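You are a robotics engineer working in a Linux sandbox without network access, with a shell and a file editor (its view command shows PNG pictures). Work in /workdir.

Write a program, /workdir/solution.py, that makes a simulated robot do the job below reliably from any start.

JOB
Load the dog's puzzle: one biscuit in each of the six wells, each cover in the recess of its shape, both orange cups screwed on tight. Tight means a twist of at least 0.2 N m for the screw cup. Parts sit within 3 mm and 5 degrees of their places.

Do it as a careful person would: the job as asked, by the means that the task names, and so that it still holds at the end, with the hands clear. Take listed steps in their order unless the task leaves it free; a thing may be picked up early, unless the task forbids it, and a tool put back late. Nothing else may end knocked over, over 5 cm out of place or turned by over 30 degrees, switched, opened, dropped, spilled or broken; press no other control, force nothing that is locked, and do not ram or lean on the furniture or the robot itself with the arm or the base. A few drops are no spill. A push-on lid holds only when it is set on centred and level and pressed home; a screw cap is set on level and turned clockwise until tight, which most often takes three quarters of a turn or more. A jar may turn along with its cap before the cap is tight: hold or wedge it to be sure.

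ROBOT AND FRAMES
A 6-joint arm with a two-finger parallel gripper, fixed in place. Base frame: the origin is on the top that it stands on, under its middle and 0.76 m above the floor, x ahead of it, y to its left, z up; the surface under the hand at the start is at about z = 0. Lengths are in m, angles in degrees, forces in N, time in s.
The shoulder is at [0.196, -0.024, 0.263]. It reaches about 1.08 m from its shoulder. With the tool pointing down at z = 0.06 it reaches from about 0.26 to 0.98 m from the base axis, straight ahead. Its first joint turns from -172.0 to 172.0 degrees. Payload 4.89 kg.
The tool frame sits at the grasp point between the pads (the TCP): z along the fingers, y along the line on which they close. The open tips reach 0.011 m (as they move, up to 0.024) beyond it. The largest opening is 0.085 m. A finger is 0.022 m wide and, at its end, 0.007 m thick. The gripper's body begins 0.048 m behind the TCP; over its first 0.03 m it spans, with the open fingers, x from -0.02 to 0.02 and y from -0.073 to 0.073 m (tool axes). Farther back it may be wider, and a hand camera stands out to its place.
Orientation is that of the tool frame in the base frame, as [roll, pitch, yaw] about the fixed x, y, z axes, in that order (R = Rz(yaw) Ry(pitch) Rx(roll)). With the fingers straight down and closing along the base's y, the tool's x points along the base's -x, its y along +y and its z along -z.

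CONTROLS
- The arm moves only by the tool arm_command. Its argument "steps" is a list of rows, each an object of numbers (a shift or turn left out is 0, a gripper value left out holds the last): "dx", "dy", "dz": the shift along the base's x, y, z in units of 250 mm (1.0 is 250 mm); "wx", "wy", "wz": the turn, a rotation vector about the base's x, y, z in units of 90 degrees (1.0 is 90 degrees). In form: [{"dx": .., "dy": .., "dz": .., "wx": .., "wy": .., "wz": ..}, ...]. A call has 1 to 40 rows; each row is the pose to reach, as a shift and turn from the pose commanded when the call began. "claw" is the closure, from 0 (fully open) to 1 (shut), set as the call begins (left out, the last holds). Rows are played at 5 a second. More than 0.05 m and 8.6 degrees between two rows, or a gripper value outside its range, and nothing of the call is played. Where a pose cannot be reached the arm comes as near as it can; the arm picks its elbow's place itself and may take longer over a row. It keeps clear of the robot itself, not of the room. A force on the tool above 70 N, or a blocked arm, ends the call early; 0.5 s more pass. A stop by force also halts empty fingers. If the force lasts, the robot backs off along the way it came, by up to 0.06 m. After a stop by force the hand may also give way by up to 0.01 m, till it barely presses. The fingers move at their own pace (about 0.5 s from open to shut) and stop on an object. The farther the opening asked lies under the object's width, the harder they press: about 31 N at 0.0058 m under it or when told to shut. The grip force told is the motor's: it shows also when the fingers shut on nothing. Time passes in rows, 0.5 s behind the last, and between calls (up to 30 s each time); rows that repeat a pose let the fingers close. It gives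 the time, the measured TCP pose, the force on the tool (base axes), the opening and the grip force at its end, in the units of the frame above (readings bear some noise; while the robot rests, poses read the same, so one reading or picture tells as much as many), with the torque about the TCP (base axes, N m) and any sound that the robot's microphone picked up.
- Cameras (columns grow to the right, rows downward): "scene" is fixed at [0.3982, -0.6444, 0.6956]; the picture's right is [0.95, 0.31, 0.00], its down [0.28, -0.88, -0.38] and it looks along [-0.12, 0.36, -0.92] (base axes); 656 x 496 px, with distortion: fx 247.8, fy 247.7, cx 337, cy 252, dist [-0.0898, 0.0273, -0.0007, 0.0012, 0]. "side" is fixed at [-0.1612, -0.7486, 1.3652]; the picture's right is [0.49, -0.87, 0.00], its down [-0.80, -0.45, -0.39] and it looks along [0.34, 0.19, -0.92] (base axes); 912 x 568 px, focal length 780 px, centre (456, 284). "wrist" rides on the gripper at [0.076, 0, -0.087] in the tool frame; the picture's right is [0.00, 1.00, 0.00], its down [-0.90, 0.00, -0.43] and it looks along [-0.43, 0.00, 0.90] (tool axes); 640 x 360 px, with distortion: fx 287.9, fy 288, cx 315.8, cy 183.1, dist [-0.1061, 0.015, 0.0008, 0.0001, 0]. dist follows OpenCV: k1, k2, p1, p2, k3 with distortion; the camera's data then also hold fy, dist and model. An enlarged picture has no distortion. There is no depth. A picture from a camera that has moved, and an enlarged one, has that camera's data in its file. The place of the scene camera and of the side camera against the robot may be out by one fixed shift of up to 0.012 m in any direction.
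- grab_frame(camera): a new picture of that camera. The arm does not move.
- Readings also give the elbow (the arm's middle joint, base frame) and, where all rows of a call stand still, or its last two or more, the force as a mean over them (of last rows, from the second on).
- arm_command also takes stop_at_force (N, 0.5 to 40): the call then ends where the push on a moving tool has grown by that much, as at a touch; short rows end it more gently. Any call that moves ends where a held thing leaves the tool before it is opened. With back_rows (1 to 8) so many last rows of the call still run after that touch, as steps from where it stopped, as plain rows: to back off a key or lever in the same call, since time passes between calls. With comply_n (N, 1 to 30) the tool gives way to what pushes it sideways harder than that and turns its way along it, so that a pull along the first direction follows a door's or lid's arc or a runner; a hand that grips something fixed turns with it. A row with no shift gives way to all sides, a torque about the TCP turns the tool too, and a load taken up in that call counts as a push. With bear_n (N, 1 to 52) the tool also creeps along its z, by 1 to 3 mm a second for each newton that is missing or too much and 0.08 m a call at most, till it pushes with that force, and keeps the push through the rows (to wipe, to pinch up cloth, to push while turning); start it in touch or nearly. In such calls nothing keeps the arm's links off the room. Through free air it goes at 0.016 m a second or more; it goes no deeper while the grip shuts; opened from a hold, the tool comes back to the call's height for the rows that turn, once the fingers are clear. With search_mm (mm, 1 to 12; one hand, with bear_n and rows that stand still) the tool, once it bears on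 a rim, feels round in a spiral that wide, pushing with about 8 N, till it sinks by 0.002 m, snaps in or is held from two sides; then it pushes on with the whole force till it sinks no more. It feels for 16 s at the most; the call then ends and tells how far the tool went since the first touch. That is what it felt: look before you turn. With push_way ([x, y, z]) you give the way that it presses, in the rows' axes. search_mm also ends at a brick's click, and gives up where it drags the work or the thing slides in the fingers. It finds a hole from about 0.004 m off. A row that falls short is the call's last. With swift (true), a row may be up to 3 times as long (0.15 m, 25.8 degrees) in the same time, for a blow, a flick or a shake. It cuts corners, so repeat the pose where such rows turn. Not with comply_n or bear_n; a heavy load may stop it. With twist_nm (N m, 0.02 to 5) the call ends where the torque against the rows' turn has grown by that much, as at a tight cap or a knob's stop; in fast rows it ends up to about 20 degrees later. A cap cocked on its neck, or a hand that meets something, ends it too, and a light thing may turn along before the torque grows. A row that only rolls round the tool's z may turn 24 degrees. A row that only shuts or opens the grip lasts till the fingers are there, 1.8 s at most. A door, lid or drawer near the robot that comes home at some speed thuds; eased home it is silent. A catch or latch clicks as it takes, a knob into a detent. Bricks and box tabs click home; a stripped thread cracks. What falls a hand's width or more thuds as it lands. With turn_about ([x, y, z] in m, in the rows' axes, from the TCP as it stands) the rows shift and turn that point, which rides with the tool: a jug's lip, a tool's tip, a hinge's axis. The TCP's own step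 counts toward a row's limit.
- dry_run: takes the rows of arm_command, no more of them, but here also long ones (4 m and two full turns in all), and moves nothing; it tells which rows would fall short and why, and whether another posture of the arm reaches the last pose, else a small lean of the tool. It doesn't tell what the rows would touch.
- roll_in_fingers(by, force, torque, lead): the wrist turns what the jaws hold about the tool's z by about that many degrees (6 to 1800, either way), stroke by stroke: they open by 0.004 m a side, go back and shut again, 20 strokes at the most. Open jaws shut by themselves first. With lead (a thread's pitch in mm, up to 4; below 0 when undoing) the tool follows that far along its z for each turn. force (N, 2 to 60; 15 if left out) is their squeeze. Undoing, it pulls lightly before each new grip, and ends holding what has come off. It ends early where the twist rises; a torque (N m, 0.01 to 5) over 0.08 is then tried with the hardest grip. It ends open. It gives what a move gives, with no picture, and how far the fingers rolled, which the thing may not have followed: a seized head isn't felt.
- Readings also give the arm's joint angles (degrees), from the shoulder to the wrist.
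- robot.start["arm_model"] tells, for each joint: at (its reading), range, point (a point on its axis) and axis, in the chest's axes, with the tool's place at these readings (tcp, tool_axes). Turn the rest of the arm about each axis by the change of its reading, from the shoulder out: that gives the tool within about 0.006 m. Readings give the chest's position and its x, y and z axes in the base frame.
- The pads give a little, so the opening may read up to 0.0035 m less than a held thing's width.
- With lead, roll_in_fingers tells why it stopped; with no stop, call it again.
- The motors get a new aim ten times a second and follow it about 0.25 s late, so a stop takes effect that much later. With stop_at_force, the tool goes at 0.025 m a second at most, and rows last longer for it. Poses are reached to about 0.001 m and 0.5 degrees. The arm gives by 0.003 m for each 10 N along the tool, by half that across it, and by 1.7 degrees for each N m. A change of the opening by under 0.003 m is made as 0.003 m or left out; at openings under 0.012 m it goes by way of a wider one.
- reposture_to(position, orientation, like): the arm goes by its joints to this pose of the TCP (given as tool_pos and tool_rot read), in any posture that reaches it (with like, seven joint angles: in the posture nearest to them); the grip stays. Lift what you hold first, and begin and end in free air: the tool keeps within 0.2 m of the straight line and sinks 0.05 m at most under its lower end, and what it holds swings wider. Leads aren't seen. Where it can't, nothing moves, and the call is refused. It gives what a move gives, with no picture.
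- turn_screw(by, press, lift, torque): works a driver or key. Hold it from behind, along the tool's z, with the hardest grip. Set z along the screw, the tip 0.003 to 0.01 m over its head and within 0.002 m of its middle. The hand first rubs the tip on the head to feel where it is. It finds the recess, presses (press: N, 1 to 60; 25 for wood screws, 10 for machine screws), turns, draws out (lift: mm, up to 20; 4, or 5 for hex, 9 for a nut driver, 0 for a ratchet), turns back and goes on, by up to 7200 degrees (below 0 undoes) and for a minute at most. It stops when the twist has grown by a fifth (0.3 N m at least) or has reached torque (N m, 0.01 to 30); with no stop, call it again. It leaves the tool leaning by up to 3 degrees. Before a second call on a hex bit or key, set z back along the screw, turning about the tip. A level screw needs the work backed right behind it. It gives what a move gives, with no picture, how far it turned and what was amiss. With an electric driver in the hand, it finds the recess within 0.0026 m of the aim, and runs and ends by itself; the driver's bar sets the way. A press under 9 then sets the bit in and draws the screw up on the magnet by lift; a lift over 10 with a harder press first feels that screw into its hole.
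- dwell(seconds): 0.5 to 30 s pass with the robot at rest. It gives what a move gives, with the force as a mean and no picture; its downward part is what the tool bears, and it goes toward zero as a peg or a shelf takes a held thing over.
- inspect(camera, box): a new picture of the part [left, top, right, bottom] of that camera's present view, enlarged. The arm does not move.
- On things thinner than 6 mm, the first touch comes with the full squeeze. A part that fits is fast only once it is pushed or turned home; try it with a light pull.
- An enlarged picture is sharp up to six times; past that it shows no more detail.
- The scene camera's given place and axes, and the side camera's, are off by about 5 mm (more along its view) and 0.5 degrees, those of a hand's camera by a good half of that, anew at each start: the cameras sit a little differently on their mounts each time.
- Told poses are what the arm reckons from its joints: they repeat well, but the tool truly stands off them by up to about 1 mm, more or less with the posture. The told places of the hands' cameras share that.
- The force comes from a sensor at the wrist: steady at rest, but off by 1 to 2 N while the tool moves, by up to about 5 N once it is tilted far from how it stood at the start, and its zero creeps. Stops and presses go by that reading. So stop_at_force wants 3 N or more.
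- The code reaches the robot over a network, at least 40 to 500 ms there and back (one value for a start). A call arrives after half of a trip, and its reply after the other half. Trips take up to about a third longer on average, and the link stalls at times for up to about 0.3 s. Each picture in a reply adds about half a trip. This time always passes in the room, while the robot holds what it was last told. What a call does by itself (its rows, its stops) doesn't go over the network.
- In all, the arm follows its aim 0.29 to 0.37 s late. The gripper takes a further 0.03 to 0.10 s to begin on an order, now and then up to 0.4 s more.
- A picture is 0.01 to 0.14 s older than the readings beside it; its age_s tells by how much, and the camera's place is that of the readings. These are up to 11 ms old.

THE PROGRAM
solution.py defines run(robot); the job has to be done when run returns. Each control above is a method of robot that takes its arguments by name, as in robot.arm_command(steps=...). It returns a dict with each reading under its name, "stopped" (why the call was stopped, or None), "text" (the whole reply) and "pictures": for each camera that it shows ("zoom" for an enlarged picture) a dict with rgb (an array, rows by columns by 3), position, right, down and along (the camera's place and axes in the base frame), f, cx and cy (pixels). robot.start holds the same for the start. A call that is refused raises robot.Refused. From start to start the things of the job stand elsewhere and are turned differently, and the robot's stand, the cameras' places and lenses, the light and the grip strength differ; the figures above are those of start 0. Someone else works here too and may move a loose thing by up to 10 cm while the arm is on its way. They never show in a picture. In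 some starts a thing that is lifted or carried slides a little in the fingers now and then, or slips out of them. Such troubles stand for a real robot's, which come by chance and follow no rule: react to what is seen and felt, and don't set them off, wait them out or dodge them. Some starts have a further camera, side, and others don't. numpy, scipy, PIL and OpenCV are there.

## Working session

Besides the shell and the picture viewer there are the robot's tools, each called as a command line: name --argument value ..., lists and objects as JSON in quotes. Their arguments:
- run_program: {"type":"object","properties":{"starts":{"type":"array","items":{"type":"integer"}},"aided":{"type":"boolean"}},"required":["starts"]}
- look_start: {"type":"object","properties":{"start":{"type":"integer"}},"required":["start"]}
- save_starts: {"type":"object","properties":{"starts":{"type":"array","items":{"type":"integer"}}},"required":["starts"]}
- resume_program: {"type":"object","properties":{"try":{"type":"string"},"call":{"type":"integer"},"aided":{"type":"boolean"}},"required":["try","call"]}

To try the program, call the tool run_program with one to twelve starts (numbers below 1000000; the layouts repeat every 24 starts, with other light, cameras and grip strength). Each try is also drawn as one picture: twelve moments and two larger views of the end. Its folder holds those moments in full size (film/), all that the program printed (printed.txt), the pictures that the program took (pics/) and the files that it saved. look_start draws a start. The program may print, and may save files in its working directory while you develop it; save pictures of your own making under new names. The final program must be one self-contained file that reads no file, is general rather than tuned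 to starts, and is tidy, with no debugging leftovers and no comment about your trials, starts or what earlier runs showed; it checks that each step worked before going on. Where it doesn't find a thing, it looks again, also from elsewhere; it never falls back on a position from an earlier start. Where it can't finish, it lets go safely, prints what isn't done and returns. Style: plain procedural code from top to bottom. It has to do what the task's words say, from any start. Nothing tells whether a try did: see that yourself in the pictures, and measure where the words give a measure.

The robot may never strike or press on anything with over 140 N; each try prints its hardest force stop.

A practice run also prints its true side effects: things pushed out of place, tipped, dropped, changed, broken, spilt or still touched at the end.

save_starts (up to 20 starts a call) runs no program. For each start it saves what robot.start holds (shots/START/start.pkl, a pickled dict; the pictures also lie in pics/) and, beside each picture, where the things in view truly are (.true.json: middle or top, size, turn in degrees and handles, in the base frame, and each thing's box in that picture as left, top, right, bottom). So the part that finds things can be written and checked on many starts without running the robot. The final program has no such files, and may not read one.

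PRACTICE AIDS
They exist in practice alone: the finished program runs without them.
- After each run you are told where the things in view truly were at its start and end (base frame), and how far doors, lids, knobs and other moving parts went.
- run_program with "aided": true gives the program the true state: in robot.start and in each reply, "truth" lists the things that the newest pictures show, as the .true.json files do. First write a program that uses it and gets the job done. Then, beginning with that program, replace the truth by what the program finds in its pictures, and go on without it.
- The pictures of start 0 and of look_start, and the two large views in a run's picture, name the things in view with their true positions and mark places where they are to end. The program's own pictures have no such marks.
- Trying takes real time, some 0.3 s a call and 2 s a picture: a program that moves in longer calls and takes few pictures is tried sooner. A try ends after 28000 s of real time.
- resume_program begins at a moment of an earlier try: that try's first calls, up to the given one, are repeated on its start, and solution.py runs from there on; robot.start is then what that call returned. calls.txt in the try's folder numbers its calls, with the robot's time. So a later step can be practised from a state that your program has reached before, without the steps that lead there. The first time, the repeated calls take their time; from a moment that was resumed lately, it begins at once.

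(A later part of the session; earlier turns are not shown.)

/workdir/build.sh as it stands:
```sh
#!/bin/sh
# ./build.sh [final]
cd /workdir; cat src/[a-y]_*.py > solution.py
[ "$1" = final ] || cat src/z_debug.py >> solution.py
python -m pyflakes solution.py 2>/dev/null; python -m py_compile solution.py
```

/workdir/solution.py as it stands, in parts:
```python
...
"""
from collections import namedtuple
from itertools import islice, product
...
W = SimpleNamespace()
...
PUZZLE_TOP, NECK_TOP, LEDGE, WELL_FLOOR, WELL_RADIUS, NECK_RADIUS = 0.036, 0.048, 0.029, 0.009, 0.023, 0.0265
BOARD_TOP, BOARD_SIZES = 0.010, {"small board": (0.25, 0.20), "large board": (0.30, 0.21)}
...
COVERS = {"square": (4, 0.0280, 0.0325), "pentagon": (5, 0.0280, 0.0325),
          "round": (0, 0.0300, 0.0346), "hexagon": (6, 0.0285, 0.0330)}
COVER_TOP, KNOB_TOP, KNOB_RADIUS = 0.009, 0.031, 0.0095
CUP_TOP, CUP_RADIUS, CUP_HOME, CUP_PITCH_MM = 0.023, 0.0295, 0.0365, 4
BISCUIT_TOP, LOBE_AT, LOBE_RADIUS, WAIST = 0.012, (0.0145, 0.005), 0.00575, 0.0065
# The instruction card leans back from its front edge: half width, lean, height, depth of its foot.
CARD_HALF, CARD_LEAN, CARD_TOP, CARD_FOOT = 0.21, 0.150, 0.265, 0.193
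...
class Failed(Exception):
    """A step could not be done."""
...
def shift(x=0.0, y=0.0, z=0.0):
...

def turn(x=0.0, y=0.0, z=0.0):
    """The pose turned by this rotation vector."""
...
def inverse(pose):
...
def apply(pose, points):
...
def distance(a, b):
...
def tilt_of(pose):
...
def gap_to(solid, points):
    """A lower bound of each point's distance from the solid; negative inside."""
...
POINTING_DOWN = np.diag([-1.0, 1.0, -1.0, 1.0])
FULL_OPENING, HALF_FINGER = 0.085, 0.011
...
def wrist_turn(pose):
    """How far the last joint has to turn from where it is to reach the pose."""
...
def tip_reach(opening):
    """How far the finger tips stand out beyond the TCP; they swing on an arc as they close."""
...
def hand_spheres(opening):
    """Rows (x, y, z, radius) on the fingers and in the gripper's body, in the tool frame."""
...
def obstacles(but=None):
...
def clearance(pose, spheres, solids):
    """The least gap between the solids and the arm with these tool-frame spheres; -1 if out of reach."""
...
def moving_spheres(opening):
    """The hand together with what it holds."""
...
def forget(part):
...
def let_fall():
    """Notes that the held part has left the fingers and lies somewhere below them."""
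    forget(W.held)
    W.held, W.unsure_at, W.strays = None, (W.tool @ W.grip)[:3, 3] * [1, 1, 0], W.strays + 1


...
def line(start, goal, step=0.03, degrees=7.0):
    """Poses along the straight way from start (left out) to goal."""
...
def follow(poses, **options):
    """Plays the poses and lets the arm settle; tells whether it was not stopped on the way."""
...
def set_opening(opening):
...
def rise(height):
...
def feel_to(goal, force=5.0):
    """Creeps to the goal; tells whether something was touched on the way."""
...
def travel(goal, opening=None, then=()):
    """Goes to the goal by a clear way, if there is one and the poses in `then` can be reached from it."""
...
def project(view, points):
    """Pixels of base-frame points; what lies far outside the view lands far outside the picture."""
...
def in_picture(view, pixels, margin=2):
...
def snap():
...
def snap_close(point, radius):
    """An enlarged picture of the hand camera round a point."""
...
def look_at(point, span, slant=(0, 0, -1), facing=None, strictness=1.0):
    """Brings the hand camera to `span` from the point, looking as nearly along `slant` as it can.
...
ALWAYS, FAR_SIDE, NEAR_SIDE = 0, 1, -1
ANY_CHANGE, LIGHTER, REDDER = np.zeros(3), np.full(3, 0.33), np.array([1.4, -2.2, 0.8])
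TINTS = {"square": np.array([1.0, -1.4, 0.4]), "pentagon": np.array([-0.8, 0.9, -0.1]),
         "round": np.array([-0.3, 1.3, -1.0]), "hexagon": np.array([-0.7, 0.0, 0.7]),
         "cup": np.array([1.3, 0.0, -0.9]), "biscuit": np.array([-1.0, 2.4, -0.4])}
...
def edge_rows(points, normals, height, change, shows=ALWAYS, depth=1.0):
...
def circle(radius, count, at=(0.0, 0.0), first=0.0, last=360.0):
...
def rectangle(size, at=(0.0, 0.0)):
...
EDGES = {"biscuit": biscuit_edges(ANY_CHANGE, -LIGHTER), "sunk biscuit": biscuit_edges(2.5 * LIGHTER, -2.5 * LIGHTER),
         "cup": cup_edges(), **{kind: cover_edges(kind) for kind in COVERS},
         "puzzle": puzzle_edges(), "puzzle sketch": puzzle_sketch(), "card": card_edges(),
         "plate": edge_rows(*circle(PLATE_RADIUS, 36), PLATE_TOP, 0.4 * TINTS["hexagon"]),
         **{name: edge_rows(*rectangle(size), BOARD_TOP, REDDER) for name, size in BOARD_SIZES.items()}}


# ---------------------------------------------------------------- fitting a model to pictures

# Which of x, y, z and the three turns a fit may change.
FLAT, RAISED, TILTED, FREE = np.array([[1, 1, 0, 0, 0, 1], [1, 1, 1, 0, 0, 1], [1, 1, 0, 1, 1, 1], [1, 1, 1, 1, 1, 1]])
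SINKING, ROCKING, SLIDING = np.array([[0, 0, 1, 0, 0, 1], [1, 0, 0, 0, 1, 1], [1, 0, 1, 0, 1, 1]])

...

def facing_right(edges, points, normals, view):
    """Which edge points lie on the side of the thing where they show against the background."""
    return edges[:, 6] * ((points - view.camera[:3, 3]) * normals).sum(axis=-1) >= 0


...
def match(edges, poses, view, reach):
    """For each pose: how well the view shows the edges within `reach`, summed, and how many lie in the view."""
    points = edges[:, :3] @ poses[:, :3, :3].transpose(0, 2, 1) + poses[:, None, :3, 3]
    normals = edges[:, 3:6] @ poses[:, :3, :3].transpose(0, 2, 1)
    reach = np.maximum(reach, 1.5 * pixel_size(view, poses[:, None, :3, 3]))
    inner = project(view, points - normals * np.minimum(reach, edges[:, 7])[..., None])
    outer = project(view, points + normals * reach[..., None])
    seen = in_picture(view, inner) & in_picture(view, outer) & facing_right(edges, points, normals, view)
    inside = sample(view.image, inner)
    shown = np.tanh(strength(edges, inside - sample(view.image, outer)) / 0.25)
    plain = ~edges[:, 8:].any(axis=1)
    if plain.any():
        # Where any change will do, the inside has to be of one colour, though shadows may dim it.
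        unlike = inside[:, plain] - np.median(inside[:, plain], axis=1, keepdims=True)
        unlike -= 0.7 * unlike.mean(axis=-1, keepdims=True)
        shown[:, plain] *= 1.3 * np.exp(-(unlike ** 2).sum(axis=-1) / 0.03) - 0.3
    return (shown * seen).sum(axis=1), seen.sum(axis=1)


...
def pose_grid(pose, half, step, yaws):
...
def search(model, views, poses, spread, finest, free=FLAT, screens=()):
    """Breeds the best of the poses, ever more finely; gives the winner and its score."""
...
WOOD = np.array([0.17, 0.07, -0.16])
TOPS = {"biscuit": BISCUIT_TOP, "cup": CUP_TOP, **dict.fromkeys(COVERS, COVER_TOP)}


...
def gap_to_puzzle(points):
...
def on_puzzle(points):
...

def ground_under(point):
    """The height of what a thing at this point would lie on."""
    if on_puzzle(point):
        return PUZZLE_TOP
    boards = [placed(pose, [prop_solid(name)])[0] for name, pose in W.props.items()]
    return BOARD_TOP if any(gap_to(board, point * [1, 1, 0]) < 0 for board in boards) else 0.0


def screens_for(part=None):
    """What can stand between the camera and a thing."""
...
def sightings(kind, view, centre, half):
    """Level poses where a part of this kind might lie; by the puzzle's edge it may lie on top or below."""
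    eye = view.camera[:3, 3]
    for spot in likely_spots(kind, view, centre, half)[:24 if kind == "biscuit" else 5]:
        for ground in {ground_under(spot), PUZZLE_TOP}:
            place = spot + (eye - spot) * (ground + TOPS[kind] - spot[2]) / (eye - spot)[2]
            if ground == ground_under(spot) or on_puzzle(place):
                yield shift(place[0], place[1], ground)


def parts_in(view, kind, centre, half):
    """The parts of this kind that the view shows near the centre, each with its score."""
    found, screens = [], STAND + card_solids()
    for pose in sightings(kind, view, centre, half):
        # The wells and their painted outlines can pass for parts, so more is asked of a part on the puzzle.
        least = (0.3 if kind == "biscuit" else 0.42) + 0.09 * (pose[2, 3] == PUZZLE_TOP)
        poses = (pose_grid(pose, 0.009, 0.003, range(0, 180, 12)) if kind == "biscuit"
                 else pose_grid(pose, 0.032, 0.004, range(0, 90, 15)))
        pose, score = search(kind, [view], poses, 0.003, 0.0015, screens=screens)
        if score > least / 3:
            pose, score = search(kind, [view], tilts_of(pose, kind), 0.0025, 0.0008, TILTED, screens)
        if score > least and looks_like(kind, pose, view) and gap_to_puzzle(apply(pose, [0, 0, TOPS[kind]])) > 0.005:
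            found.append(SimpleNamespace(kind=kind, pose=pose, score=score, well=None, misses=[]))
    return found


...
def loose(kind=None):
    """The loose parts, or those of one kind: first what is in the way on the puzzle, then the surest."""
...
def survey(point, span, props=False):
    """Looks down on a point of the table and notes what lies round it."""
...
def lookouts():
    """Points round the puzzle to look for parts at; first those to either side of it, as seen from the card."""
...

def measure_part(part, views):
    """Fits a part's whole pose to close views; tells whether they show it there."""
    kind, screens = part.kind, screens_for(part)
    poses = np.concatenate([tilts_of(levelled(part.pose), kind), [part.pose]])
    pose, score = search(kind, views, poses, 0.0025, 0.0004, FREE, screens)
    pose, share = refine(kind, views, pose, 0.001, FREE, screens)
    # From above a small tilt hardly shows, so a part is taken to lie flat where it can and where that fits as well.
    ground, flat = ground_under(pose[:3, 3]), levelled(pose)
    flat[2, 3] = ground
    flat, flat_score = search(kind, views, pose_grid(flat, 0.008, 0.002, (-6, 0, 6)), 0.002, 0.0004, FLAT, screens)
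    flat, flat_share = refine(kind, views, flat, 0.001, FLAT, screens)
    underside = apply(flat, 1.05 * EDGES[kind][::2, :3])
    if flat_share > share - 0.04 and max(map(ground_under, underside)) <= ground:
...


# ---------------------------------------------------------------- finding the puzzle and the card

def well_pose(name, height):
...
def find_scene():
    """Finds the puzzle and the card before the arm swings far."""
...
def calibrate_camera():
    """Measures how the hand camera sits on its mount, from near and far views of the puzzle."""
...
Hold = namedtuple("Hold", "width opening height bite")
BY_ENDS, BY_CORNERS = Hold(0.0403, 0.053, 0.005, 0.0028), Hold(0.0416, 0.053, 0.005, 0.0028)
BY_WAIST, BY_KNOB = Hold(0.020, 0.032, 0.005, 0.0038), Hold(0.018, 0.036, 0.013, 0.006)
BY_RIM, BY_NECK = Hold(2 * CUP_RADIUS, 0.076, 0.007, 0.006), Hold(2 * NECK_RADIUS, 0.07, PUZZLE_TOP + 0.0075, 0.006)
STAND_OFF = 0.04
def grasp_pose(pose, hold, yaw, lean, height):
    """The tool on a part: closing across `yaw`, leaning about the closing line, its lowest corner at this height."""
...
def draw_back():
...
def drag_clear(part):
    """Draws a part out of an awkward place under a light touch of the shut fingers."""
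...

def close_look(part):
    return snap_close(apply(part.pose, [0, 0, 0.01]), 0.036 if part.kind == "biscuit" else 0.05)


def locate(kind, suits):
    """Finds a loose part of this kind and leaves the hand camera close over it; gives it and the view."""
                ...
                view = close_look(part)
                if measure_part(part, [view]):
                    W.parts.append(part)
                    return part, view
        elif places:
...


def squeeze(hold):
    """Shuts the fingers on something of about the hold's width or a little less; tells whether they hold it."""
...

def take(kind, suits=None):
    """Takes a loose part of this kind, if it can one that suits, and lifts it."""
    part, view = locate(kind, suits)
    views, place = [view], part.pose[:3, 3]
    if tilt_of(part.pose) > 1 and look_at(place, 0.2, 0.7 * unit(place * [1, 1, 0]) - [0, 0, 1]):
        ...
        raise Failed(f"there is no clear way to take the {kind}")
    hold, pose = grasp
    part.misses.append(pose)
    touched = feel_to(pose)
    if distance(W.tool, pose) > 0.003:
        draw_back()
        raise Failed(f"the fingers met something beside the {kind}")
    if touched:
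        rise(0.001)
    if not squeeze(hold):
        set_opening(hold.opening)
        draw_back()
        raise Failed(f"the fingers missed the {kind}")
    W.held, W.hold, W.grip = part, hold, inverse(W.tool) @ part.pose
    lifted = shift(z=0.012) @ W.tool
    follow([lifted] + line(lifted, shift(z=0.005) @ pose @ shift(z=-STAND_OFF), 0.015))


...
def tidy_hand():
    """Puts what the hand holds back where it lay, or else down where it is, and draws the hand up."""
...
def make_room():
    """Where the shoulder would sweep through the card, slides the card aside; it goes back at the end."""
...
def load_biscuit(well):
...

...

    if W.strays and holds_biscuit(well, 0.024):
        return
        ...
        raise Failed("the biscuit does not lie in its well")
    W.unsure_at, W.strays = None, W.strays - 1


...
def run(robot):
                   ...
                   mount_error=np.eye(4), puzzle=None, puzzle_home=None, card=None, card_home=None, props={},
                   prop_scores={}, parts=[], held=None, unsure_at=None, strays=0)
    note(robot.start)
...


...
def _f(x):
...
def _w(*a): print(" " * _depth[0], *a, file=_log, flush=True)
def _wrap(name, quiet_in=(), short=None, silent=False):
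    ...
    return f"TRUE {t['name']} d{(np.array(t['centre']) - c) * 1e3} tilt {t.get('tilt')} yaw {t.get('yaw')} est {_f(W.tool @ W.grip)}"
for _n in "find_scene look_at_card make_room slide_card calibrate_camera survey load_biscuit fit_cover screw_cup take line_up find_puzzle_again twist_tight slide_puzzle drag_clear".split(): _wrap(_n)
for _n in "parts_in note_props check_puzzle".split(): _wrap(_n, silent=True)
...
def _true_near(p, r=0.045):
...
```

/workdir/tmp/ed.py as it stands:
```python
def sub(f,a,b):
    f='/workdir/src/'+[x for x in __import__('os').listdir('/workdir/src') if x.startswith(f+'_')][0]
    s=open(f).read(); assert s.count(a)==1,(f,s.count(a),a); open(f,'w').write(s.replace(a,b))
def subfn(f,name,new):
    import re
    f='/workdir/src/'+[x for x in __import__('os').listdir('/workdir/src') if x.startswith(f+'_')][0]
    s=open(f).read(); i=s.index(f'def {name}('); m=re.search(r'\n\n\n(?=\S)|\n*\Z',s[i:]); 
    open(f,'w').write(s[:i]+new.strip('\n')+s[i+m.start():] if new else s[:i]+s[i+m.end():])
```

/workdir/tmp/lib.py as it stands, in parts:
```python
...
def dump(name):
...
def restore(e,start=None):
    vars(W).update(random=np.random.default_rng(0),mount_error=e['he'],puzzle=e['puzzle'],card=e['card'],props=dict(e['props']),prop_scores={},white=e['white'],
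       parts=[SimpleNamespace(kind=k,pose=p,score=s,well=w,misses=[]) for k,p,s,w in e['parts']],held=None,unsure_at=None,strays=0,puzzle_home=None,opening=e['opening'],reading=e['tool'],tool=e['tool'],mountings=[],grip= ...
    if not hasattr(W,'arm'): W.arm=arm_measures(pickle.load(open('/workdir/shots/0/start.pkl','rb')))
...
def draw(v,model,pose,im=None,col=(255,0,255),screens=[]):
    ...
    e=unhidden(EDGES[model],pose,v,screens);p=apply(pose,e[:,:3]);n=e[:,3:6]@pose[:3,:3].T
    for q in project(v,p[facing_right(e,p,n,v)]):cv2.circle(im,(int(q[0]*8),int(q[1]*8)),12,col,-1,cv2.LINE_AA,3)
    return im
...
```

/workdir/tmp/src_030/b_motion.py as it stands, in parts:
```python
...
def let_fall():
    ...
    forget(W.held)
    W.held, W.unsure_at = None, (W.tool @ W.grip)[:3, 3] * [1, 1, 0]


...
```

View /workdir/tmp/a.png

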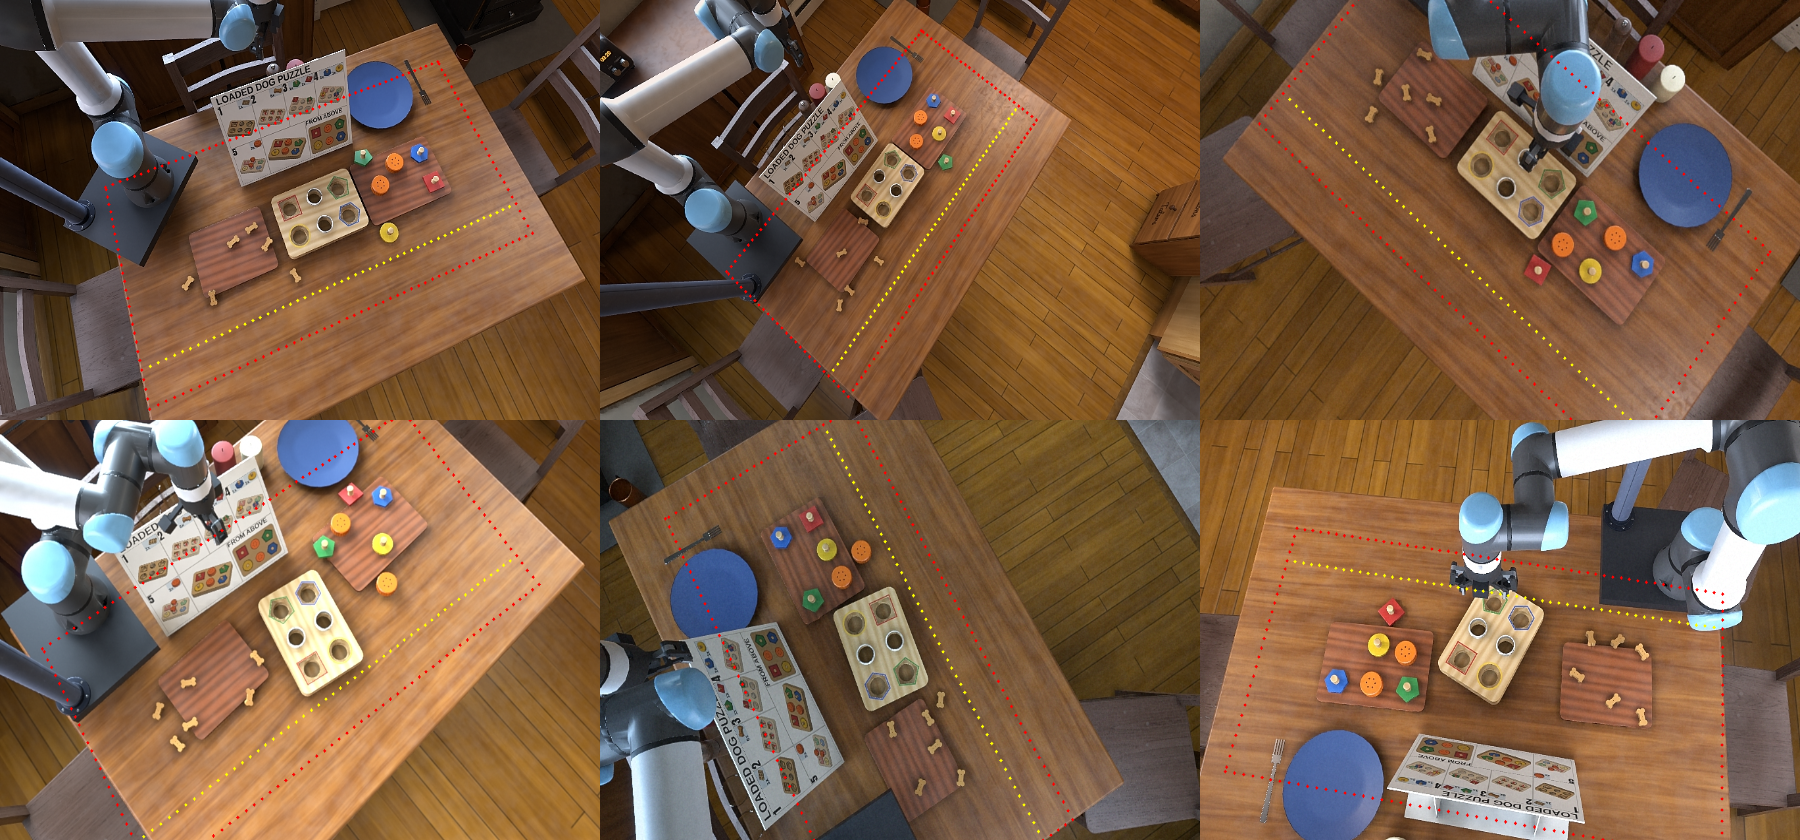

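```bash
cd /workdir/tmp; cat > e1.py <<'E'
from ed import *
# zone
sub('e','''def ground_under(point):''','''def in_work_area(point, margin=0.0):
    """Whether a point is on the table round the puzzle; farther out, and behind the card, stand chairs."""
    (across, back, _), (middle, _, _) = apply(inverse(W.card), [point, W.puzzle[:3, 3]])
    return abs(across - middle) < 0.65 - margin and -0.58 + margin < back < 0.16 - margin


def ground_under(point):''')
sub('e','''            if ground == ground_under(spot) or on_puzzle(place):''','''            if (ground == ground_under(spot) or on_puzzle(place)) and in_work_area(place):''')
# strays by kind
sub('a','from collections import namedtuple','from collections import Counter, namedtuple')
sub('b','''    forget(W.held)
    W.held, W.unsure_at, W.strays = None, (W.tool @ W.grip)[:3, 3] * [1, 1, 0], W.strays + 1''','''    forget(W.held)
    W.strays[W.held.kind] += 1
    W.held, W.unsure_at = None, (W.tool @ W.grip)[:3, 3] * [1, 1, 0]''')
sub('h','if W.strays and holds_biscuit','if W.strays["biscuit"] and holds_biscuit')
sub('h','''    W.unsure_at, W.strays = None, W.strays - 1''','''    W.unsure_at = None
    W.strays["biscuit"] -= 1''')
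sub('h','strays=0)','strays=Counter())')
# facing
subfn('d','facing_right','''
def facing_right(edges, points, normals, axis, view):
    """Which edge points lie on the side of the thing where they show; seen from below its z axis, the sides swap."""
    rays = points - view.camera[:3, 3]
    return edges[:, 6] * (rays * normals).sum(axis=-1) * (rays * axis).sum(axis=-1) <= 0
''')
sub('d','''    seen = in_picture(view, inner) & in_picture(view, outer) & facing_right(edges, points, normals, view)''','''    seen = in_picture(view, inner) & in_picture(view, outer)
    seen &= facing_right(edges, points, normals, poses[:, None, :3, 2], view)''')
sub('d','facing_right(edges, points, normals, view)\n    colours','facing_right(edges, points, normals, pose[:3, 2], view)\n    colours')
sub('d','''         **{name: edge_rows(*rectangle(size), BOARD_TOP, REDDER) for name, size in BOARD_SIZES.items()}}
''','''         **{name: edge_rows(*rectangle(size), BOARD_TOP, REDDER) for name, size in BOARD_SIZES.items()}}
# A part's rim looks the same with either face up; only its knob or its dots mark the top.
for _kind in TOPS:
    EDGES[f"{_kind} rim"], EDGES[f"{_kind} top"] = np.split(EDGES[_kind], [44 if _kind == "biscuit" else 72])
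EDGES["biscuit rim"] = np.vstack([edge_rows(EDGES["biscuit rim"][:, :2], EDGES["biscuit rim"][:, 3:5], height,
                                            0.5 * TINTS["biscuit"], side, 0.004)
                                  for height, side in ((BISCUIT_TOP, FAR_SIDE), (0.0, NEAR_SIDE))])
''')
sub('e','''TOPS = {"biscuit": BISCUIT_TOP, "cup": CUP_TOP, **dict.fromkeys(COVERS, COVER_TOP)}
''','')
sub('a','''# The instruction card leans''','''TOPS = {"biscuit": BISCUIT_TOP, "cup": CUP_TOP, **dict.fromkeys(COVERS, COVER_TOP)}
# The instruction card leans''')
sub('e','''        least = (0.3 if kind == "biscuit" else 0.42) + 0.09 * (pose[2, 3] == PUZZLE_TOP)''','''        least = (0.3 if kind == "biscuit" else 0.42) + 0.09 * (pose[2, 3] == PUZZLE_TOP) - 0.12 * bool(W.strays[kind])''')
sub('e','''# ---------------------------------------------------------------- finding the puzzle and the card
''','''def shows_top(kind, pose, view):
    """Whether the view shows the knob or the dots that a part at this pose has on its top."""
    poses = np.array([pose @ turn(z=yaw) for yaw in range(0, 60 if kind == "cup" else 1, 4)])
    return search(f"{kind} top", [view], poses, 0.0015, 0.0005)[1] > 0.22


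def resting_poses(kind, place):
    """Poses of a part near a place, at any tilt up to a right angle, with its rim just clear of the ground."""
    sides = 2 if kind == "biscuit" else COVERS.get(kind, [0])[0]
    rim, poses = EDGES[f"{kind} rim"][:, :3], []
    for tilt, heading, yaw in product(range(0, 91, 15), range(0, 360, 15), np.arange(4) * 90 / (sides or 90)):
        pose = turn(z=heading) @ turn(x=tilt) @ turn(z=yaw) @ shift(z=-TOPS[kind] / 2)
        poses.append(shift(*place[:2], ground_under(place) - apply(pose, rim)[:, 2].min()) @ pose)
    return np.array(poses)


def measure_fallen(part):
    """Fits the pose of a part that may have fallen over to views from all round; tells whether they show it."""
    kind, place = part.kind, apply(part.pose, [0, 0, TOPS[part.kind] / 2])
    views = [snap()] + [snap() for way in circle(0.8, 3)[0] if look_at(place, 0.19, [*way, -1])]
    poses = resting_poses(kind, place)
    poses = np.concatenate([shift(x, y) @ poses for x, y in product(np.linspace(-0.018, 0.018, 7), repeat=2)])
    pose, score = search(f"{kind} rim", views, poses, 0.005, 0.0008, FREE, screens_for(part))
    if score < 0.3:
        return False
    flip = shift(z=TOPS[kind]) @ turn(y=180)
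    pose = max(pose, pose @ flip, key=lambda pose: pose[2, 2])
    look_at(apply(pose, [0, 0, TOPS[kind]]), 0.19, -pose[:3, 2])
    part.pose = pose
    if not shows_top(kind, pose, close_look(part)):
        part.pose = pose @ flip
    return True


# ---------------------------------------------------------------- finding the puzzle and the card
''')
sub('f','''                if measure_part(part, [view]):
                    W.parts.append(part)
                    return part, view''','''                plain = measure_part(part, [view])
                if W.strays[kind] and not (plain and (kind == "biscuit" or shows_top(kind, part.pose, view))):
                    plain = measure_fallen(part)
                if plain:
                    W.parts.append(part)
                    return part, view''')
sub('f','''def take(kind, suits=None):
    """Takes a loose part of this kind, if it can one that suits, and lifts it."""
    part, view = locate(kind, suits)
''','''def rolling_grasps(part):
    """Ways to take a part across the middle of its rim, as (hold, tool pose), those nearest to its top first."""
    middle, rim, choices = part.pose @ shift(z=TOPS[part.kind] / 2), EDGES[f"{part.kind} rim"][:, :3], []
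    for yaw in (90, 270) if part.kind == "biscuit" else range(0, 360, 6):
        width = np.ptp(rim @ turn(z=yaw)[:3, 1])
        hold = BY_ENDS if part.kind == "biscuit" else Hold(width, FULL_OPENING, 0.0, 0.008)
        for lean, higher in product(range(-180, 180, 5), (0.0, 0.003, 0.006)):
            pose = middle @ turn(z=yaw) @ turn(y=lean) @ POINTING_DOWN @ shift(z=0.005 - tip_reach(width))
            if width < 0.07 and tilt_of(pose) > 110:
                cost = abs(lean) + 2000 * (width + higher) + 20 * abs(pose[2, 1]) + 0.02 * wrist_turn(pose)
                choices.append((cost, hold, shift(z=higher) @ pose))
    solids = obstacles(part)
    for _, hold, pose in sorted(choices, key=lambda choice: choice[0]):
        if clearance(pose, np.vstack([hand_spheres(hold.opening), hand_spheres(hold.width)]), solids) > 0.001:
            yield hold, pose


def places_to_set_down():
    """Tool poses that put the held part on a free spot of the table, those that leave it most upright first."""
    solids, spheres, choices = obstacles(), moving_spheres(W.hold.opening), []
    spots = pose_grid(shift(*W.tool[:2, 3]), 0.24, 0.04, [0])[:, :3, 3]
    spots = [spot for spot in spots if in_work_area(spot, 0.1)
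             and min(gap_to(solid, spot + [0, 0, 0.005]) for solid in solids[1:]) > 0.065]
    low = spheres[spheres[:, 3] < 0.002]
    for yaw, lean in product(range(0, 360, 30), range(-75, 76, 5)):
        pose = turn(z=yaw) @ turn(y=lean) @ POINTING_DOWN
        pose = shift(z=0.004 - apply(pose, low[:, :3])[:, 2].min()) @ pose
        cost = max(tilt_of(pose @ W.grip), 15) + 0.1 * abs(lean)
        choices += [(cost + 60 * np.linalg.norm(spot - W.tool[:3, 3]), shift(*spot) @ pose) for spot in spots]
    for _, pose in sorted(choices, key=lambda choice: choice[0]):
        if clearance(pose, spheres, solids) > 0.002:
            yield pose


def turn_up(part):
    """Takes a part that has fallen over, rolls it toward upright about the closing line and sets it down."""
    for hold, pose in islice(rolling_grasps(part), 60):
        if travel(pose @ shift(z=-STAND_OFF), hold.opening, then=[pose]):
            grasp_at(part, hold, pose)
            break
    else:
        return drag_clear(part)
    for pose in islice(places_to_set_down(), 60):
        if travel(shift(z=0.02) @ pose, then=[pose]):
            feel_to(shift(z=-0.006) @ pose, 3.0)
            rise(0.001)
            let_fall()
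            set_opening(hold.opening)
            return draw_back()


def take(kind, suits=None):
    """Takes a loose part of this kind, if it can one that suits, and lifts it."""
    part, view = locate(kind, suits)
    if tilt_of(part.pose) > 55:
        turn_up(part)
        raise Failed(f"the {kind} had fallen over")
''')
sub('f','''    hold, pose = grasp
    part.misses.append(pose)
    touched = feel_to(pose)
    if distance(W.tool, pose) > 0.003:
        draw_back()
        raise Failed(f"the fingers met something beside the {kind}")
    if touched:
        rise(0.001)
    if not squeeze(hold):
        set_opening(hold.opening)
        draw_back()
        raise Failed(f"the fingers missed the {kind}")
    W.held, W.hold, W.grip = part, hold, inverse(W.tool) @ part.pose
    lifted = shift(z=0.012) @ W.tool
    follow([lifted] + line(lifted, shift(z=0.005) @ pose @ shift(z=-STAND_OFF), 0.015))
''','''    grasp_at(part, *grasp)
''')
sub('f','''def rolling_grasps(part):''','''def grasp_at(part, hold, pose):
    """Goes in to the grasp pose that the open hand stands before, grips the part and lifts it."""
    part.misses.append(pose)
    touched = feel_to(pose)
    if distance(W.tool, pose) > 0.003:
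        draw_back()
        raise Failed(f"the fingers met something beside the {part.kind}")
    if touched:
        rise(0.001)
    if not squeeze(hold):
        set_opening(hold.opening)
        draw_back()
        raise Failed(f"the fingers missed the {part.kind}")
    W.held, W.hold, W.grip = part, hold, inverse(W.tool) @ part.pose
    lifted = shift(z=0.012) @ W.tool
    follow([lifted] + line(lifted, shift(z=0.005) @ pose @ shift(z=-STAND_OFF), 0.015))


def rolling_grasps(part):''')
# close_look moves to the finding section
sub('f','''def close_look(part):
    return snap_close(apply(part.pose, [0, 0, 0.01]), 0.036 if part.kind == "biscuit" else 0.05)


''','')
sub('e','''def measure_part(part, views):''','''def close_look(part):
    return snap_close(apply(part.pose, [0, 0, 0.01]), 0.036 if part.kind == "biscuit" else 0.05)


def measure_part(part, views):''')
sub('z','''for _n in "find_scene''','''_wrap("measure_fallen", (), lambda a, r: f"{r} {_f(a[0].pose)} tilt {tilt_of(a[0].pose):.0f} {_true_near(shift(*apply(a[0].pose, [0, 0, TOPS[a[0].kind] / 2])))}")
for _n in "turn_up find_scene''')
E
python e1.py; sed -i 's/strays=0/strays=Counter()/; s/facing_right(e,p,n,v)/facing_right(e,p,n,pose[:3,2],v)/' lib.py
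cat > x_upset.py <<'E'

_CAP[0] = 1500
_rng = np.random.default_rng()
def _upset(kind, target):
    part, view = locate(kind, None)
    if tilt_of(part.pose) > 20: return
    solids = obstacles(part); best = None
    hold = BY_ENDS if kind == "biscuit" else BY_RIM if kind == "cup" else BY_KNOB
    for lean in (50, 44, 36, 24, 0):
        for yaw in ((90, 270) if kind == "biscuit" else _rng.permutation(np.arange(0, 360, 30))):
            for sg in (1, -1):
                pose = grasp_pose(part.pose, hold, yaw, sg * lean, hold.height)
                if best is None and clearance(pose, np.vstack([hand_spheres(hold.opening), hand_spheres(hold.width)]), solids) > 0.001 and travel(pose @ shift(z=-STAND_OFF), hold.opening, then=[pose]): best = pose
    if best is None: raise Failed("(test) no grasp")
    grasp_at(part, hold, best)
    solids, spheres, ch = obstacles(), moving_spheres(hold.opening), []
    for _ in range(4000):
        spot = W.puzzle[:3, 3] * [1, 1, 0] + [*_rng.uniform(-.35, .35, 2), 0]
        if not in_work_area(spot, 0.15) or gap_to_puzzle(spot) < 0.02: continue
        pose = shift(*spot) @ turn(z=_rng.uniform(0, 360)) @ turn(y=_rng.uniform(-88, 88)) @ POINTING_DOWN
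        t = tilt_of(pose @ W.grip)
        for h in ((0.012, 0.016, 0.02) if kind == "biscuit" else (0.03, 0.04, 0.05, 0.06)):
            if abs(t - target) < 25 and clearance(shift(z=h) @ pose, spheres, solids) > 0.001: ch.append((abs(t - target), shift(z=h) @ pose)); break
        if len(ch) > 60: break
    for _, pose in sorted(ch, key=lambda c: c[0]):
        if travel(shift(z=0.02) @ pose, then=[pose]):
            feel_to(pose); _w("UPSET", kind, round(tilt_of(W.tool @ W.grip)))
            let_fall(); set_opening(hold.opening); draw_back(); return
    raise Failed("(test) no place")
def load_puzzle(undone):
    find_scene(); make_room(); calibrate_camera()
    for place in lookouts()[:2]: survey(place, 0.36, props=True)
    W.card_home = None
    covers = list(_rng.permutation(list(COVERS)))
    for kind, target in (("cup", 135), (str(covers[0]), 125), ("biscuit", 90), (str(covers[1]), 140), ("cup", 95), (str(covers[2]), 100)):
        if W.reply["t"] > 1100: break
        try: tidy_hand(); _upset(kind, target)
        except (Failed, W.robot.Refused) as e: _w("TEST", kind, e); continue
        where = W.unsure_at
        for tries in range(4):
            try:
                tidy_hand()
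                if W.unsure_at is not None: where = W.unsure_at
                survey(where, 0.28); W.unsure_at = None
                W.parts = [p for p in W.parts if p.kind != kind or np.linalg.norm((p.pose[:3, 3] - where)[:2]) < 0.09]
                _w("SEEN", kind, len(loose(kind)), _true_near(shift(*where), 0.09))
                if not loose(kind): break
                part, view = locate(kind, None)
                if tilt_of(part.pose) < 55: _w("RESULT", kind, tries, _true_near(part.pose, 0.02)); break
                turn_up(part)
            except (Failed, W.robot.Refused) as e: _w("TEST", kind, e)
        W.strays.clear()
E
cd ..; ./build.sh; cat tmp/x_upset.py >> solution.py; python -c "import solution"; cd tmp; cat > q20.py <<'E'
from lib import *
def kind_of(t): return {'bone biscuit':'biscuit','screw cup':'cup'}.get(t['name'],t['name'].split()[0])
# top marks on upright close views
res={}
for name in ('038_start203','038_start200','038_start201','038_start205','038_start208','038_start197','036_start173','030_start54','030_start59'):
    D=dump(name)
    for e in D:
        if 'file' not in e or e['held'] or e['pic']['f']<400 or e['stack'][-1]!='take' or not e['truth']: continue
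        v=restore(e); ray=v.camera[:3,2]
        if ray[2]>-0.9: continue
        T=[t for t in e['truth'] if t['name']=='screw cup' or ('cover' in t['name'] and 'board' not in t['name'])]
        T=[t for t in T if np.linalg.norm(project(v,np.array(t['centre']))-v.size/2)<50]
        if not T: continue
        t=T[0];k=kind_of(t);c=np.array(t['centre'])
        near=parts_in(v,k,c,0.05)
        if not near: continue
        p=near[0]; ok=measure_part(p,[v])
        poses=np.array([p.pose@turn(z=y) for y in range(0,60 if k=='cup' else 1,4)])
        res.setdefault((k,t['tilt']>30),[]).append(f"{search(k+' top',[v],poses,.0015,.0005)[1]:.2f}{'' if ok else '!'}")
for k,r in res.items(): print(k,*r)
E
time python q20.py
```

```text
Traceback (most recent call last):
ValueError: not enough values to unpack (expected 2, got 0)

During handling of the above exception, another exception occurred:

Traceback (most recent call last):
  File "/workdir/tmp/q20.py", line 15, in <module>
    near=parts_in(v,k,c,0.05)
  File "sol", line 866, in parts_in
  File "sol", line 859, in sightings
  File "sol", line 806, in in_work_area
  File "sol", line 62, in inverse
numpy.linalg.LinAlgError: 0-dimensional array given. Array must be at least two-dimensional

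real	0m16.392s
user	0m16.266s
sys	0m0.408s
```

```bash
cd /workdir/tmp; sed -i 's/^    vars(W).update(random/    if e["card"] is None and e["puzzle"] is not None: e["card"]=e["puzzle"]@shift(0,.2,2)\n    vars(W).update(random/' lib.py; time python q20.py
```

```text
('pentagon', False) 0.51 0.63 0.46! 0.63 0.50! 0.62 0.47! 0.63 0.47! 0.63 0.47! 0.63 0.39! 0.50 0.47! 0.62 0.47! 0.62 0.47 0.62 0.47 0.62 0.44 0.52
('round', False) 0.66 0.51! 0.66 0.51 0.66 0.51! 0.66 0.51 0.66 0.53 0.66 0.49! 0.66 0.66 0.52 0.65 0.52 0.66 0.51!
('hexagon', False) 0.66 0.54! 0.55 0.53! 0.66 0.54! 0.56 0.53! 0.66 0.53! 0.55 0.57! 0.57 0.52! 0.66 0.54! 0.66 0.54!
('cup', False) 0.64 0.64 0.64 0.62 0.64 0.64 0.64 0.63 0.64 0.64 0.64 0.63 0.63 0.64 0.63 0.64 0.65 0.64 0.63 0.64 0.65 0.64 0.62 0.56 0.46! 0.55 0.43! 0.64 0.63 0.64 0.63 0.63 0.63 0.64 0.63 0.64 0.63 0.66 0.62
('square', False) 0.55 0.66! 0.66 0.52! 0.53 0.51! 0.66 0.53! 0.66 0.53! 0.66 0.51! 0.53 0.51! 0.66 0.53! 0.53
('cup', True) 0.05 0.05 0.05 0.04! 0.06 0.06 0.06 0.05 0.06 0.05 0.06 0.04! 0.06 0.04 0.06 0.05
real	0m33.059s
user	0m32.526s
sys	0m0.745s
```

run_program --starts '[53,59]' --aided true

```text
start 53: the program ran to its end; ended at 637 s after 279 calls; force stops 0; side effects: none; picture: runs/039_start53/film.png
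truly, at the start (base frame, m): dog puzzle middle [0.256, -0.508, 0.024], turned 155.0 degrees; bone biscuit middle [0.247, -0.084, 0.016], turned 38.0 degrees; bone biscuit middle [0.224, -0.151, 0.012], turned -47.0 degrees; bone biscuit middle [0.413, -0.085, 0.016], turned 14.0 degrees; bone biscuit middle [0.223, -0.228, 0.012], turned -170.0 degrees; bone biscuit middle [0.381, -0.163, 0.016], turned 131.0 degrees; bone biscuit middle [0.325, -0.264, 0.016], turned 59.0 degrees; square cover middle [0.202, -0.807, 0.016], turned -42.0 degrees; pentagon cover middle [0.405, -0.725, 0.026], turned -90.0 degrees; round cover middle [0.298, -0.825, 0.026], turned -90.0 degrees; hexagon cover middle [0.402, -0.925, 0.026], turned -90.0 degrees; screw cup middle [0.314, -0.744, 0.022], turned 8.0 degrees; screw cup middle [0.402, -0.825, 0.022], turned -90.0 degrees; leaflet middle [0.615, -0.476, 0.133], turned -93.0 degrees; biscuit board middle [0.338, -0.18, 0.005], turned -90.0 degrees; pepper mill middle [0.785, -0.52, 0.09], turned 10.0 degrees
truly, at the end (base frame, m): dog puzzle middle [0.256, -0.508, 0.024], turned 155.0 degrees; bone biscuit middle [0.248, -0.083, 0.016], turned 38.0 degrees; bone biscuit middle [0.224, -0.151, 0.012], turned -47.0 degrees; bone biscuit middle [0.413, -0.085, 0.016], turned 14.0 degrees; bone biscuit middle [0.223, -0.228, 0.012], turned -170.0 degrees; bone biscuit middle [0.381, -0.163, 0.016], turned 131.0 degrees; bone biscuit middle [0.325, -0.264, 0.016], turned 59.0 degrees; square cover middle [0.307, -0.721, 0.026], turned -92.0 degrees; pentagon cover middle [0.52, -0.102, 0.016], turned -134.0 degrees; round cover middle [0.298, -0.825, 0.026], turned -90.0 degrees; hexagon cover middle [0.401, -0.926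, 0.026], turned -90.0 degrees; screw cup middle [0.204, -0.679, 0.012], turned 150.0 degrees; screw cup middle [0.363, -0.259, 0.04], turned -56.0 degrees; cover board middle [0.35, -0.825, 0.005], turned -90.0 degrees; leaflet middle [0.615, -0.476, 0.133], turned -93.0 degrees; dinner plate middle [0.65, -0.88, 0.013], turned 0.0 degrees
Not done: the biscuit of the square well.
Not done: the cover of the square well.
Not done: the biscuit of the pentagon well.
Not done: the cover of the pentagon well.
Not done: the biscuit of the round well.
Not done: the cover of the round well.
Not done: the biscuit of the hexagon well.
Not done: the cover of the hexagon well.
Not done: the biscuit of the far neck well.
Not done: the cup of the far neck well.
Not done: the biscuit of the near neck well.
Not done: the cup of the near neck well.

start 59: the program ran to its end; ended at 823 s after 347 calls; force stops 0; side effects: none; picture: runs/039_start59/film.png
truly, at the start (base frame, m): dog puzzle middle [0.58, 0.156, 0.024], turned 45.0 degrees; bone biscuit middle [0.368, -0.205, 0.014], turned 126.0 degrees; bone biscuit middle [0.581, -0.045, 0.006], turned -31.0 degrees; bone biscuit middle [0.275, -0.201, 0.006], turned 80.0 degrees; bone biscuit middle [0.356, -0.037, 0.016], turned 63.0 degrees; bone biscuit middle [0.392, 0.023, 0.016], turned 57.0 degrees; bone biscuit middle [0.46, -0.001, 0.016], turned 81.0 degrees; square cover middle [0.903, 0.405, 0.026], turned 45.0 degrees; pentagon cover middle [0.651, 0.386, 0.024], turned -148.0 degrees; round cover middle [0.816, 0.195, 0.016], turned 104.0 degrees; hexagon cover middle [0.829, 0.479, 0.026], turned 45.0 degrees; screw cup middle [0.738, 0.317, 0.022], turned 57.0 degrees; screw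 cup middle [0.759, 0.408, 0.022], turned 45.0 degrees; biscuit board middle [0.364, -0.06, 0.005], turned 45.0 degrees
truly, at the end (base frame, m): dog puzzle middle [0.58, 0.156, 0.024], turned 45.0 degrees; bone biscuit middle [0.368, -0.205, 0.014], turned 126.0 degrees; bone biscuit middle [0.581, -0.045, 0.006], turned -31.0 degrees; bone biscuit middle [0.275, -0.201, 0.006], turned 80.0 degrees; bone biscuit middle [0.356, -0.037, 0.016], turned 63.0 degrees; bone biscuit middle [0.392, 0.023, 0.016], turned 57.0 degrees; bone biscuit middle [0.46, -0.001, 0.016], turned 81.0 degrees; square cover middle [0.903, 0.405, 0.026], turned 45.0 degrees; pentagon cover middle [0.47, -0.208, 0.016], turned 97.0 degrees; round cover middle [0.816, 0.196, 0.016], turned 104.0 degrees; hexagon cover middle [0.759, 0.067, 0.016], turned -3.0 degrees; screw cup middle [0.29, -0.11, 0.04], turned 165.0 degrees; screw cup middle [0.743, -0.16, 0.012], turned 71.0 degrees; cover board middle [0.796, 0.371, 0.005], turned 45.0 degrees
Not done: the biscuit of the square well.
Not done: the cover of the square well.
Not done: the biscuit of the pentagon well.
Not done: the cover of the pentagon well.
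Not done: the biscuit of the round well.
Not done: the cover of the round well.
Not done: the biscuit of the hexagon well.
Not done: the cover of the hexagon well.
Not done: the biscuit of the far neck well.
Not done: the cup of the far neck well.
Not done: the biscuit of the near neck well.
Not done: the cup of the near neck well.
```

```bash
cd /workdir; for d in runs/039*; do echo $d; grep -E 'UPSET|SEEN|RESULT|TEST|measure_fallen|turn_up|FAILED|!!|END| rim | top ' $d/log.txt | cut -c1-230; done
```

```text
runs/039_start53
 UPSET cup 111
 SEEN cup 1 [square cover [-38. -36.  16.] tilt 0 z [0.0, 0.031]] [round cover [ 58. -54.  26.] tilt 0 z [0.01, 0.041]] [screw cup [-73.  34.  12.] tilt 180 z [0.0, 0.023]]
 search cup top (v59) (<169.5 -739.0 0.0 y63.0 t0.0>,0.01966)
  search cup rim (v60,v63,v66,v69) (<167.6 -736.3 1.9 y-133.5 t1.4>,0.8983)
  search cup top (v72) (<168.0 -739.1 1.9 y-91.1 t1.4>,0.01845)
 measure_fallen True <168.1 -736.2 24.9 y46.5 t1.4> tilt 179 [screw cup [-1. -1. -1.] tilt 180 z [0.0, 0.023]]
 [159s #72] turn_up cup<168.1 -736.2 24.9 y46.5 t1.4>s0.57
 SEEN cup 1 [screw cup [64.  1. 12.] tilt 180 z [0.0, 0.023]]
 search cup top (v91) (<190.3 -723.8 0.0 y17.4 t0.0>,0.0206)
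  search cup rim (v92,v95,v98,v101) (<190.9 -724.4 2.0 y-8.0 t0.4>,0.9132)
  search cup top (v104) (<191.0 -724.9 2.0 y34.4 t0.4>,0.01682)
 measure_fallen True <190.9 -724.3 25.0 y172.0 t0.4> tilt 180 [screw cup [-1. -1. -1.] tilt 180 z [0.0, 0.023]]
 [227s #104] turn_up cup<190.9 -724.3 25.0 y172.0 t0.4>s0.57
 SEEN cup 1 [screw cup [66. -2. 12.] tilt 180 z [0.0, 0.023]]
 search cup top (v124) (<211.2 -729.7 1.5 y74.8 t3.4>,0.02063)
  search cup rim (v125,v128,v131,v134) (<213.0 -729.6 1.9 y-107.9 t1.9>,0.9138)
  search cup top (v137) (<211.1 -728.2 1.9 y-106.4 t1.9>,0.02868)
 measure_fallen True <213.7 -729.3 24.8 y72.1 t1.9> tilt 178 [screw cup [-1. -1. -1.] tilt 180 z [0.0, 0.023]]
 [299s #137] turn_up cup<213.7 -729.3 24.8 y72.1 t1.9>s0.57
 SEEN cup 1 [screw cup [72. -2. 12.] tilt 180 z [0.0, 0.023]]
 search cup top (v158) (<202.9 -716.4 0.0 y83.3 t0.0>,0.02205)
  search cup rim (v159,v162,v165,v168) (<203.0 -717.0 2.1 y65.9 t2.5>,0.919)
  search cup top (v171) (<204.3 -719.8 2.1 y117.2 t2.5>,0.02287)
 measure_fallen True <202.0 -717.0 25.1 y-114.1 t2.5> tilt 177 [screw cup [-0. -0. -2.] tilt 180 z [0.0, 0.023]]
 [375s #171] turn_up cup<202.0 -717.0 25.1 y-114.1 t2.5>s0.57
 UPSET pentagon 125
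 SEEN pentagon 0 [bone biscuit [-29.  64.  16.] tilt 0 z [0.01, 0.022]] [bone biscuit [-61. -14.  16.] tilt 0 z [0.01, 0.022]]
 TEST biscuit (test) no place
 TEST hexagon (test) no place
 UPSET cup 95
 SEEN cup 0 [bone biscuit [-51.  -4.  16.] tilt 0 z [0.01, 0.022]] [screw cup [-13.   1.  40.] tilt 90 z [-0.002, 0.081]]
 UPSET square 100
 SEEN square 1 [square cover [ 28. -19.  26.] tilt 0 z [0.01, 0.041]] [screw cup [-75.  23.  12.] tilt 180 z [0.0, 0.023]]
 search square top (v278) (<307.7 -720.0 10.0 y4.5 t0.0>,0.6629)
 RESULT square 0 [square cover [-1. -1. 16.] tilt 0 z [0.01, 0.041]]
 END robot 636.9 real 865 cpu 102 calls 279 pics 64
runs/039_start59
 UPSET cup 112
 SEEN cup 1 [bone biscuit [-55. -50.  14.] tilt 25 z [0.0, 0.029]] [screw cup [59.  7. 12.] tilt 180 z [0.0, 0.023]]
 search cup top (v62) (<479.0 -145.7 0.0 y88.4 t0.0>,0.0457)
  search cup rim (v63,v66,v69,v72) (<483.1 -148.6 1.9 y-82.6 t1.7>,0.9115)
  search cup top (v75) (<482.1 -146.5 1.9 y-48.6 t1.7>,0.03627)
 measure_fallen True <483.4 -148.0 24.9 y97.4 t1.7> tilt 178 [screw cup [-1.  0. -1.] tilt 180 z [0.0, 0.023]]
 [180s #75] turn_up cup<483.4 -148.0 24.9 y97.4 t1.7>s0.58
 SEEN cup 1 [screw cup [55. 32. 12.] tilt 180 z [0.0, 0.023]]
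 search cup top (v94) (<551.1 -165.0 0.0 y7.0 t0.0>,0.03769)
  search cup rim (v95,v98,v101,v104) (<548.1 -163.1 1.7 y-33.1 t1.1>,0.8836)
  search cup top (v107) (<550.5 -165.9 1.7 y5.7 t1.1>,0.03839)
 measure_fallen True <548.5 -163.1 24.7 y146.9 t1.1> tilt 179 [screw cup [-1.  0. -1.] tilt 180 z [0.0, 0.023]]
 [254s #107] turn_up cup<548.5 -163.1 24.7 y146.9 t1.1>s0.58
 SEEN cup 1 [screw cup [64.  5. 12.] tilt 180 z [0.0, 0.023]]
 search cup top (v126) (<662.8 -161.9 0.0 y70.8 t0.0>,0.03857)
  search cup rim (v127,v130,v133,v136) (<662.6 -161.5 1.6 y74.1 t1.0>,0.8658)
  search cup top (v139) (<661.6 -159.3 1.6 y80.5 t1.0>,0.035)
 measure_fallen True <663.0 -161.5 24.6 y-105.9 t1.0> tilt 179 [screw cup [-1.  0. -1.] tilt 180 z [0.0, 0.023]]
 [324s #139] turn_up cup<663.0 -161.5 24.6 y-105.9 t1.0>s0.57
 SEEN cup 1 [screw cup [ 67. -18.  12.] tilt 180 z [0.0, 0.023]]
 search cup top (v158) (<739.5 -166.0 0.0 y77.4 t0.0>,0.04624)
  search cup rim (v159,v162,v165,v168) (<740.1 -168.0 1.7 y-109.5 t1.7>,0.883)
  search cup top (v171) (<739.6 -166.8 1.7 y-100.5 t1.7>,0.03909)
 measure_fallen True <740.2 -167.3 24.7 y70.5 t1.7> tilt 178 [screw cup [-1. -0. -1.] tilt 180 z [0.0, 0.023]]
 [396s #171] turn_up cup<740.2 -167.3 24.7 y70.5 t1.7>s0.57
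 UPSET pentagon 125
 SEEN pentagon 1 [bone biscuit [-33. -12.  14.] tilt 25 z [0.0, 0.029]] [pentagon cover [ 25. -11.  19.] tilt 131 z [-0.014, 0.053]]
  search pentagon rim (v210,v213,v216,v219) (<420.0 -205.4 20.2 y-11.6 t46.9>,0.6936)
  search pentagon top (v222) (<422.9 -207.0 20.2 y-24.3 t46.9>,0.01276)
 measure_fallen True <413.7 -207.2 26.4 y168.4 t46.9> tilt 133 [pentagon cover [ 9.  2. -4.] tilt 131 z [-0.014, 0.053]]
 [518s #222] turn_up pentagon<413.7 -207.2 26.4 y168.4 t46.9>s0.34
 SEEN pentagon 1 [pentagon cover [-3. -2. 16.] tilt 0 z [0.0, 0.031]]
 search pentagon top (v241) (<474.0 -208.4 0.0 y25.1 t0.0>,0.6301)
 RESULT pentagon 1 [pentagon cover [-3.  2. 16.] tilt 0 z [0.0, 0.031]]
 TEST biscuit (test) no place
 TEST round (test) no place
 UPSET cup 94
 SEEN cup 0 [bone biscuit [57. 65. 16.] tilt 0 z [0.01, 0.022]] [screw cup [-9. -8. 40.] tilt 90 z [-0.002, 0.081]]
 UPSET hexagon 99
 SEEN hexagon 1 [hexagon cover [21. 16. 17.] tilt 132 z [-0.025, 0.059]]
  search hexagon rim (v315,v318,v321,v324) (<717.0 37.0 20.8 y-53.0 t46.1>,0.7867)
  search hexagon top (v327) (<716.4 36.0 20.8 y-64.2 t46.1>,0.01088)
 measure_fallen True <711.9 33.1 27.0 y127.0 t46.1> tilt 134 [hexagon cover [ 6.  5. -7.] tilt 132 z [-0.025, 0.059]]
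 [772s #327] turn_up hexagon<711.9 33.1 27.0 y127.0 t46.1>s0.36
 SEEN hexagon 1 [hexagon cover [ 2.  1. 16.] tilt 0 z [0.0, 0.031]]
 search hexagon top (v346) (<759.8 67.5 0.0 y-2.7 t0.0>,0.6641)
 RESULT hexagon 1 [hexagon cover [-1. -1. 16.] tilt 0 z [0.0, 0.031]]
 END robot 822.4 real 1102 cpu 123 calls 347 pics 82
```

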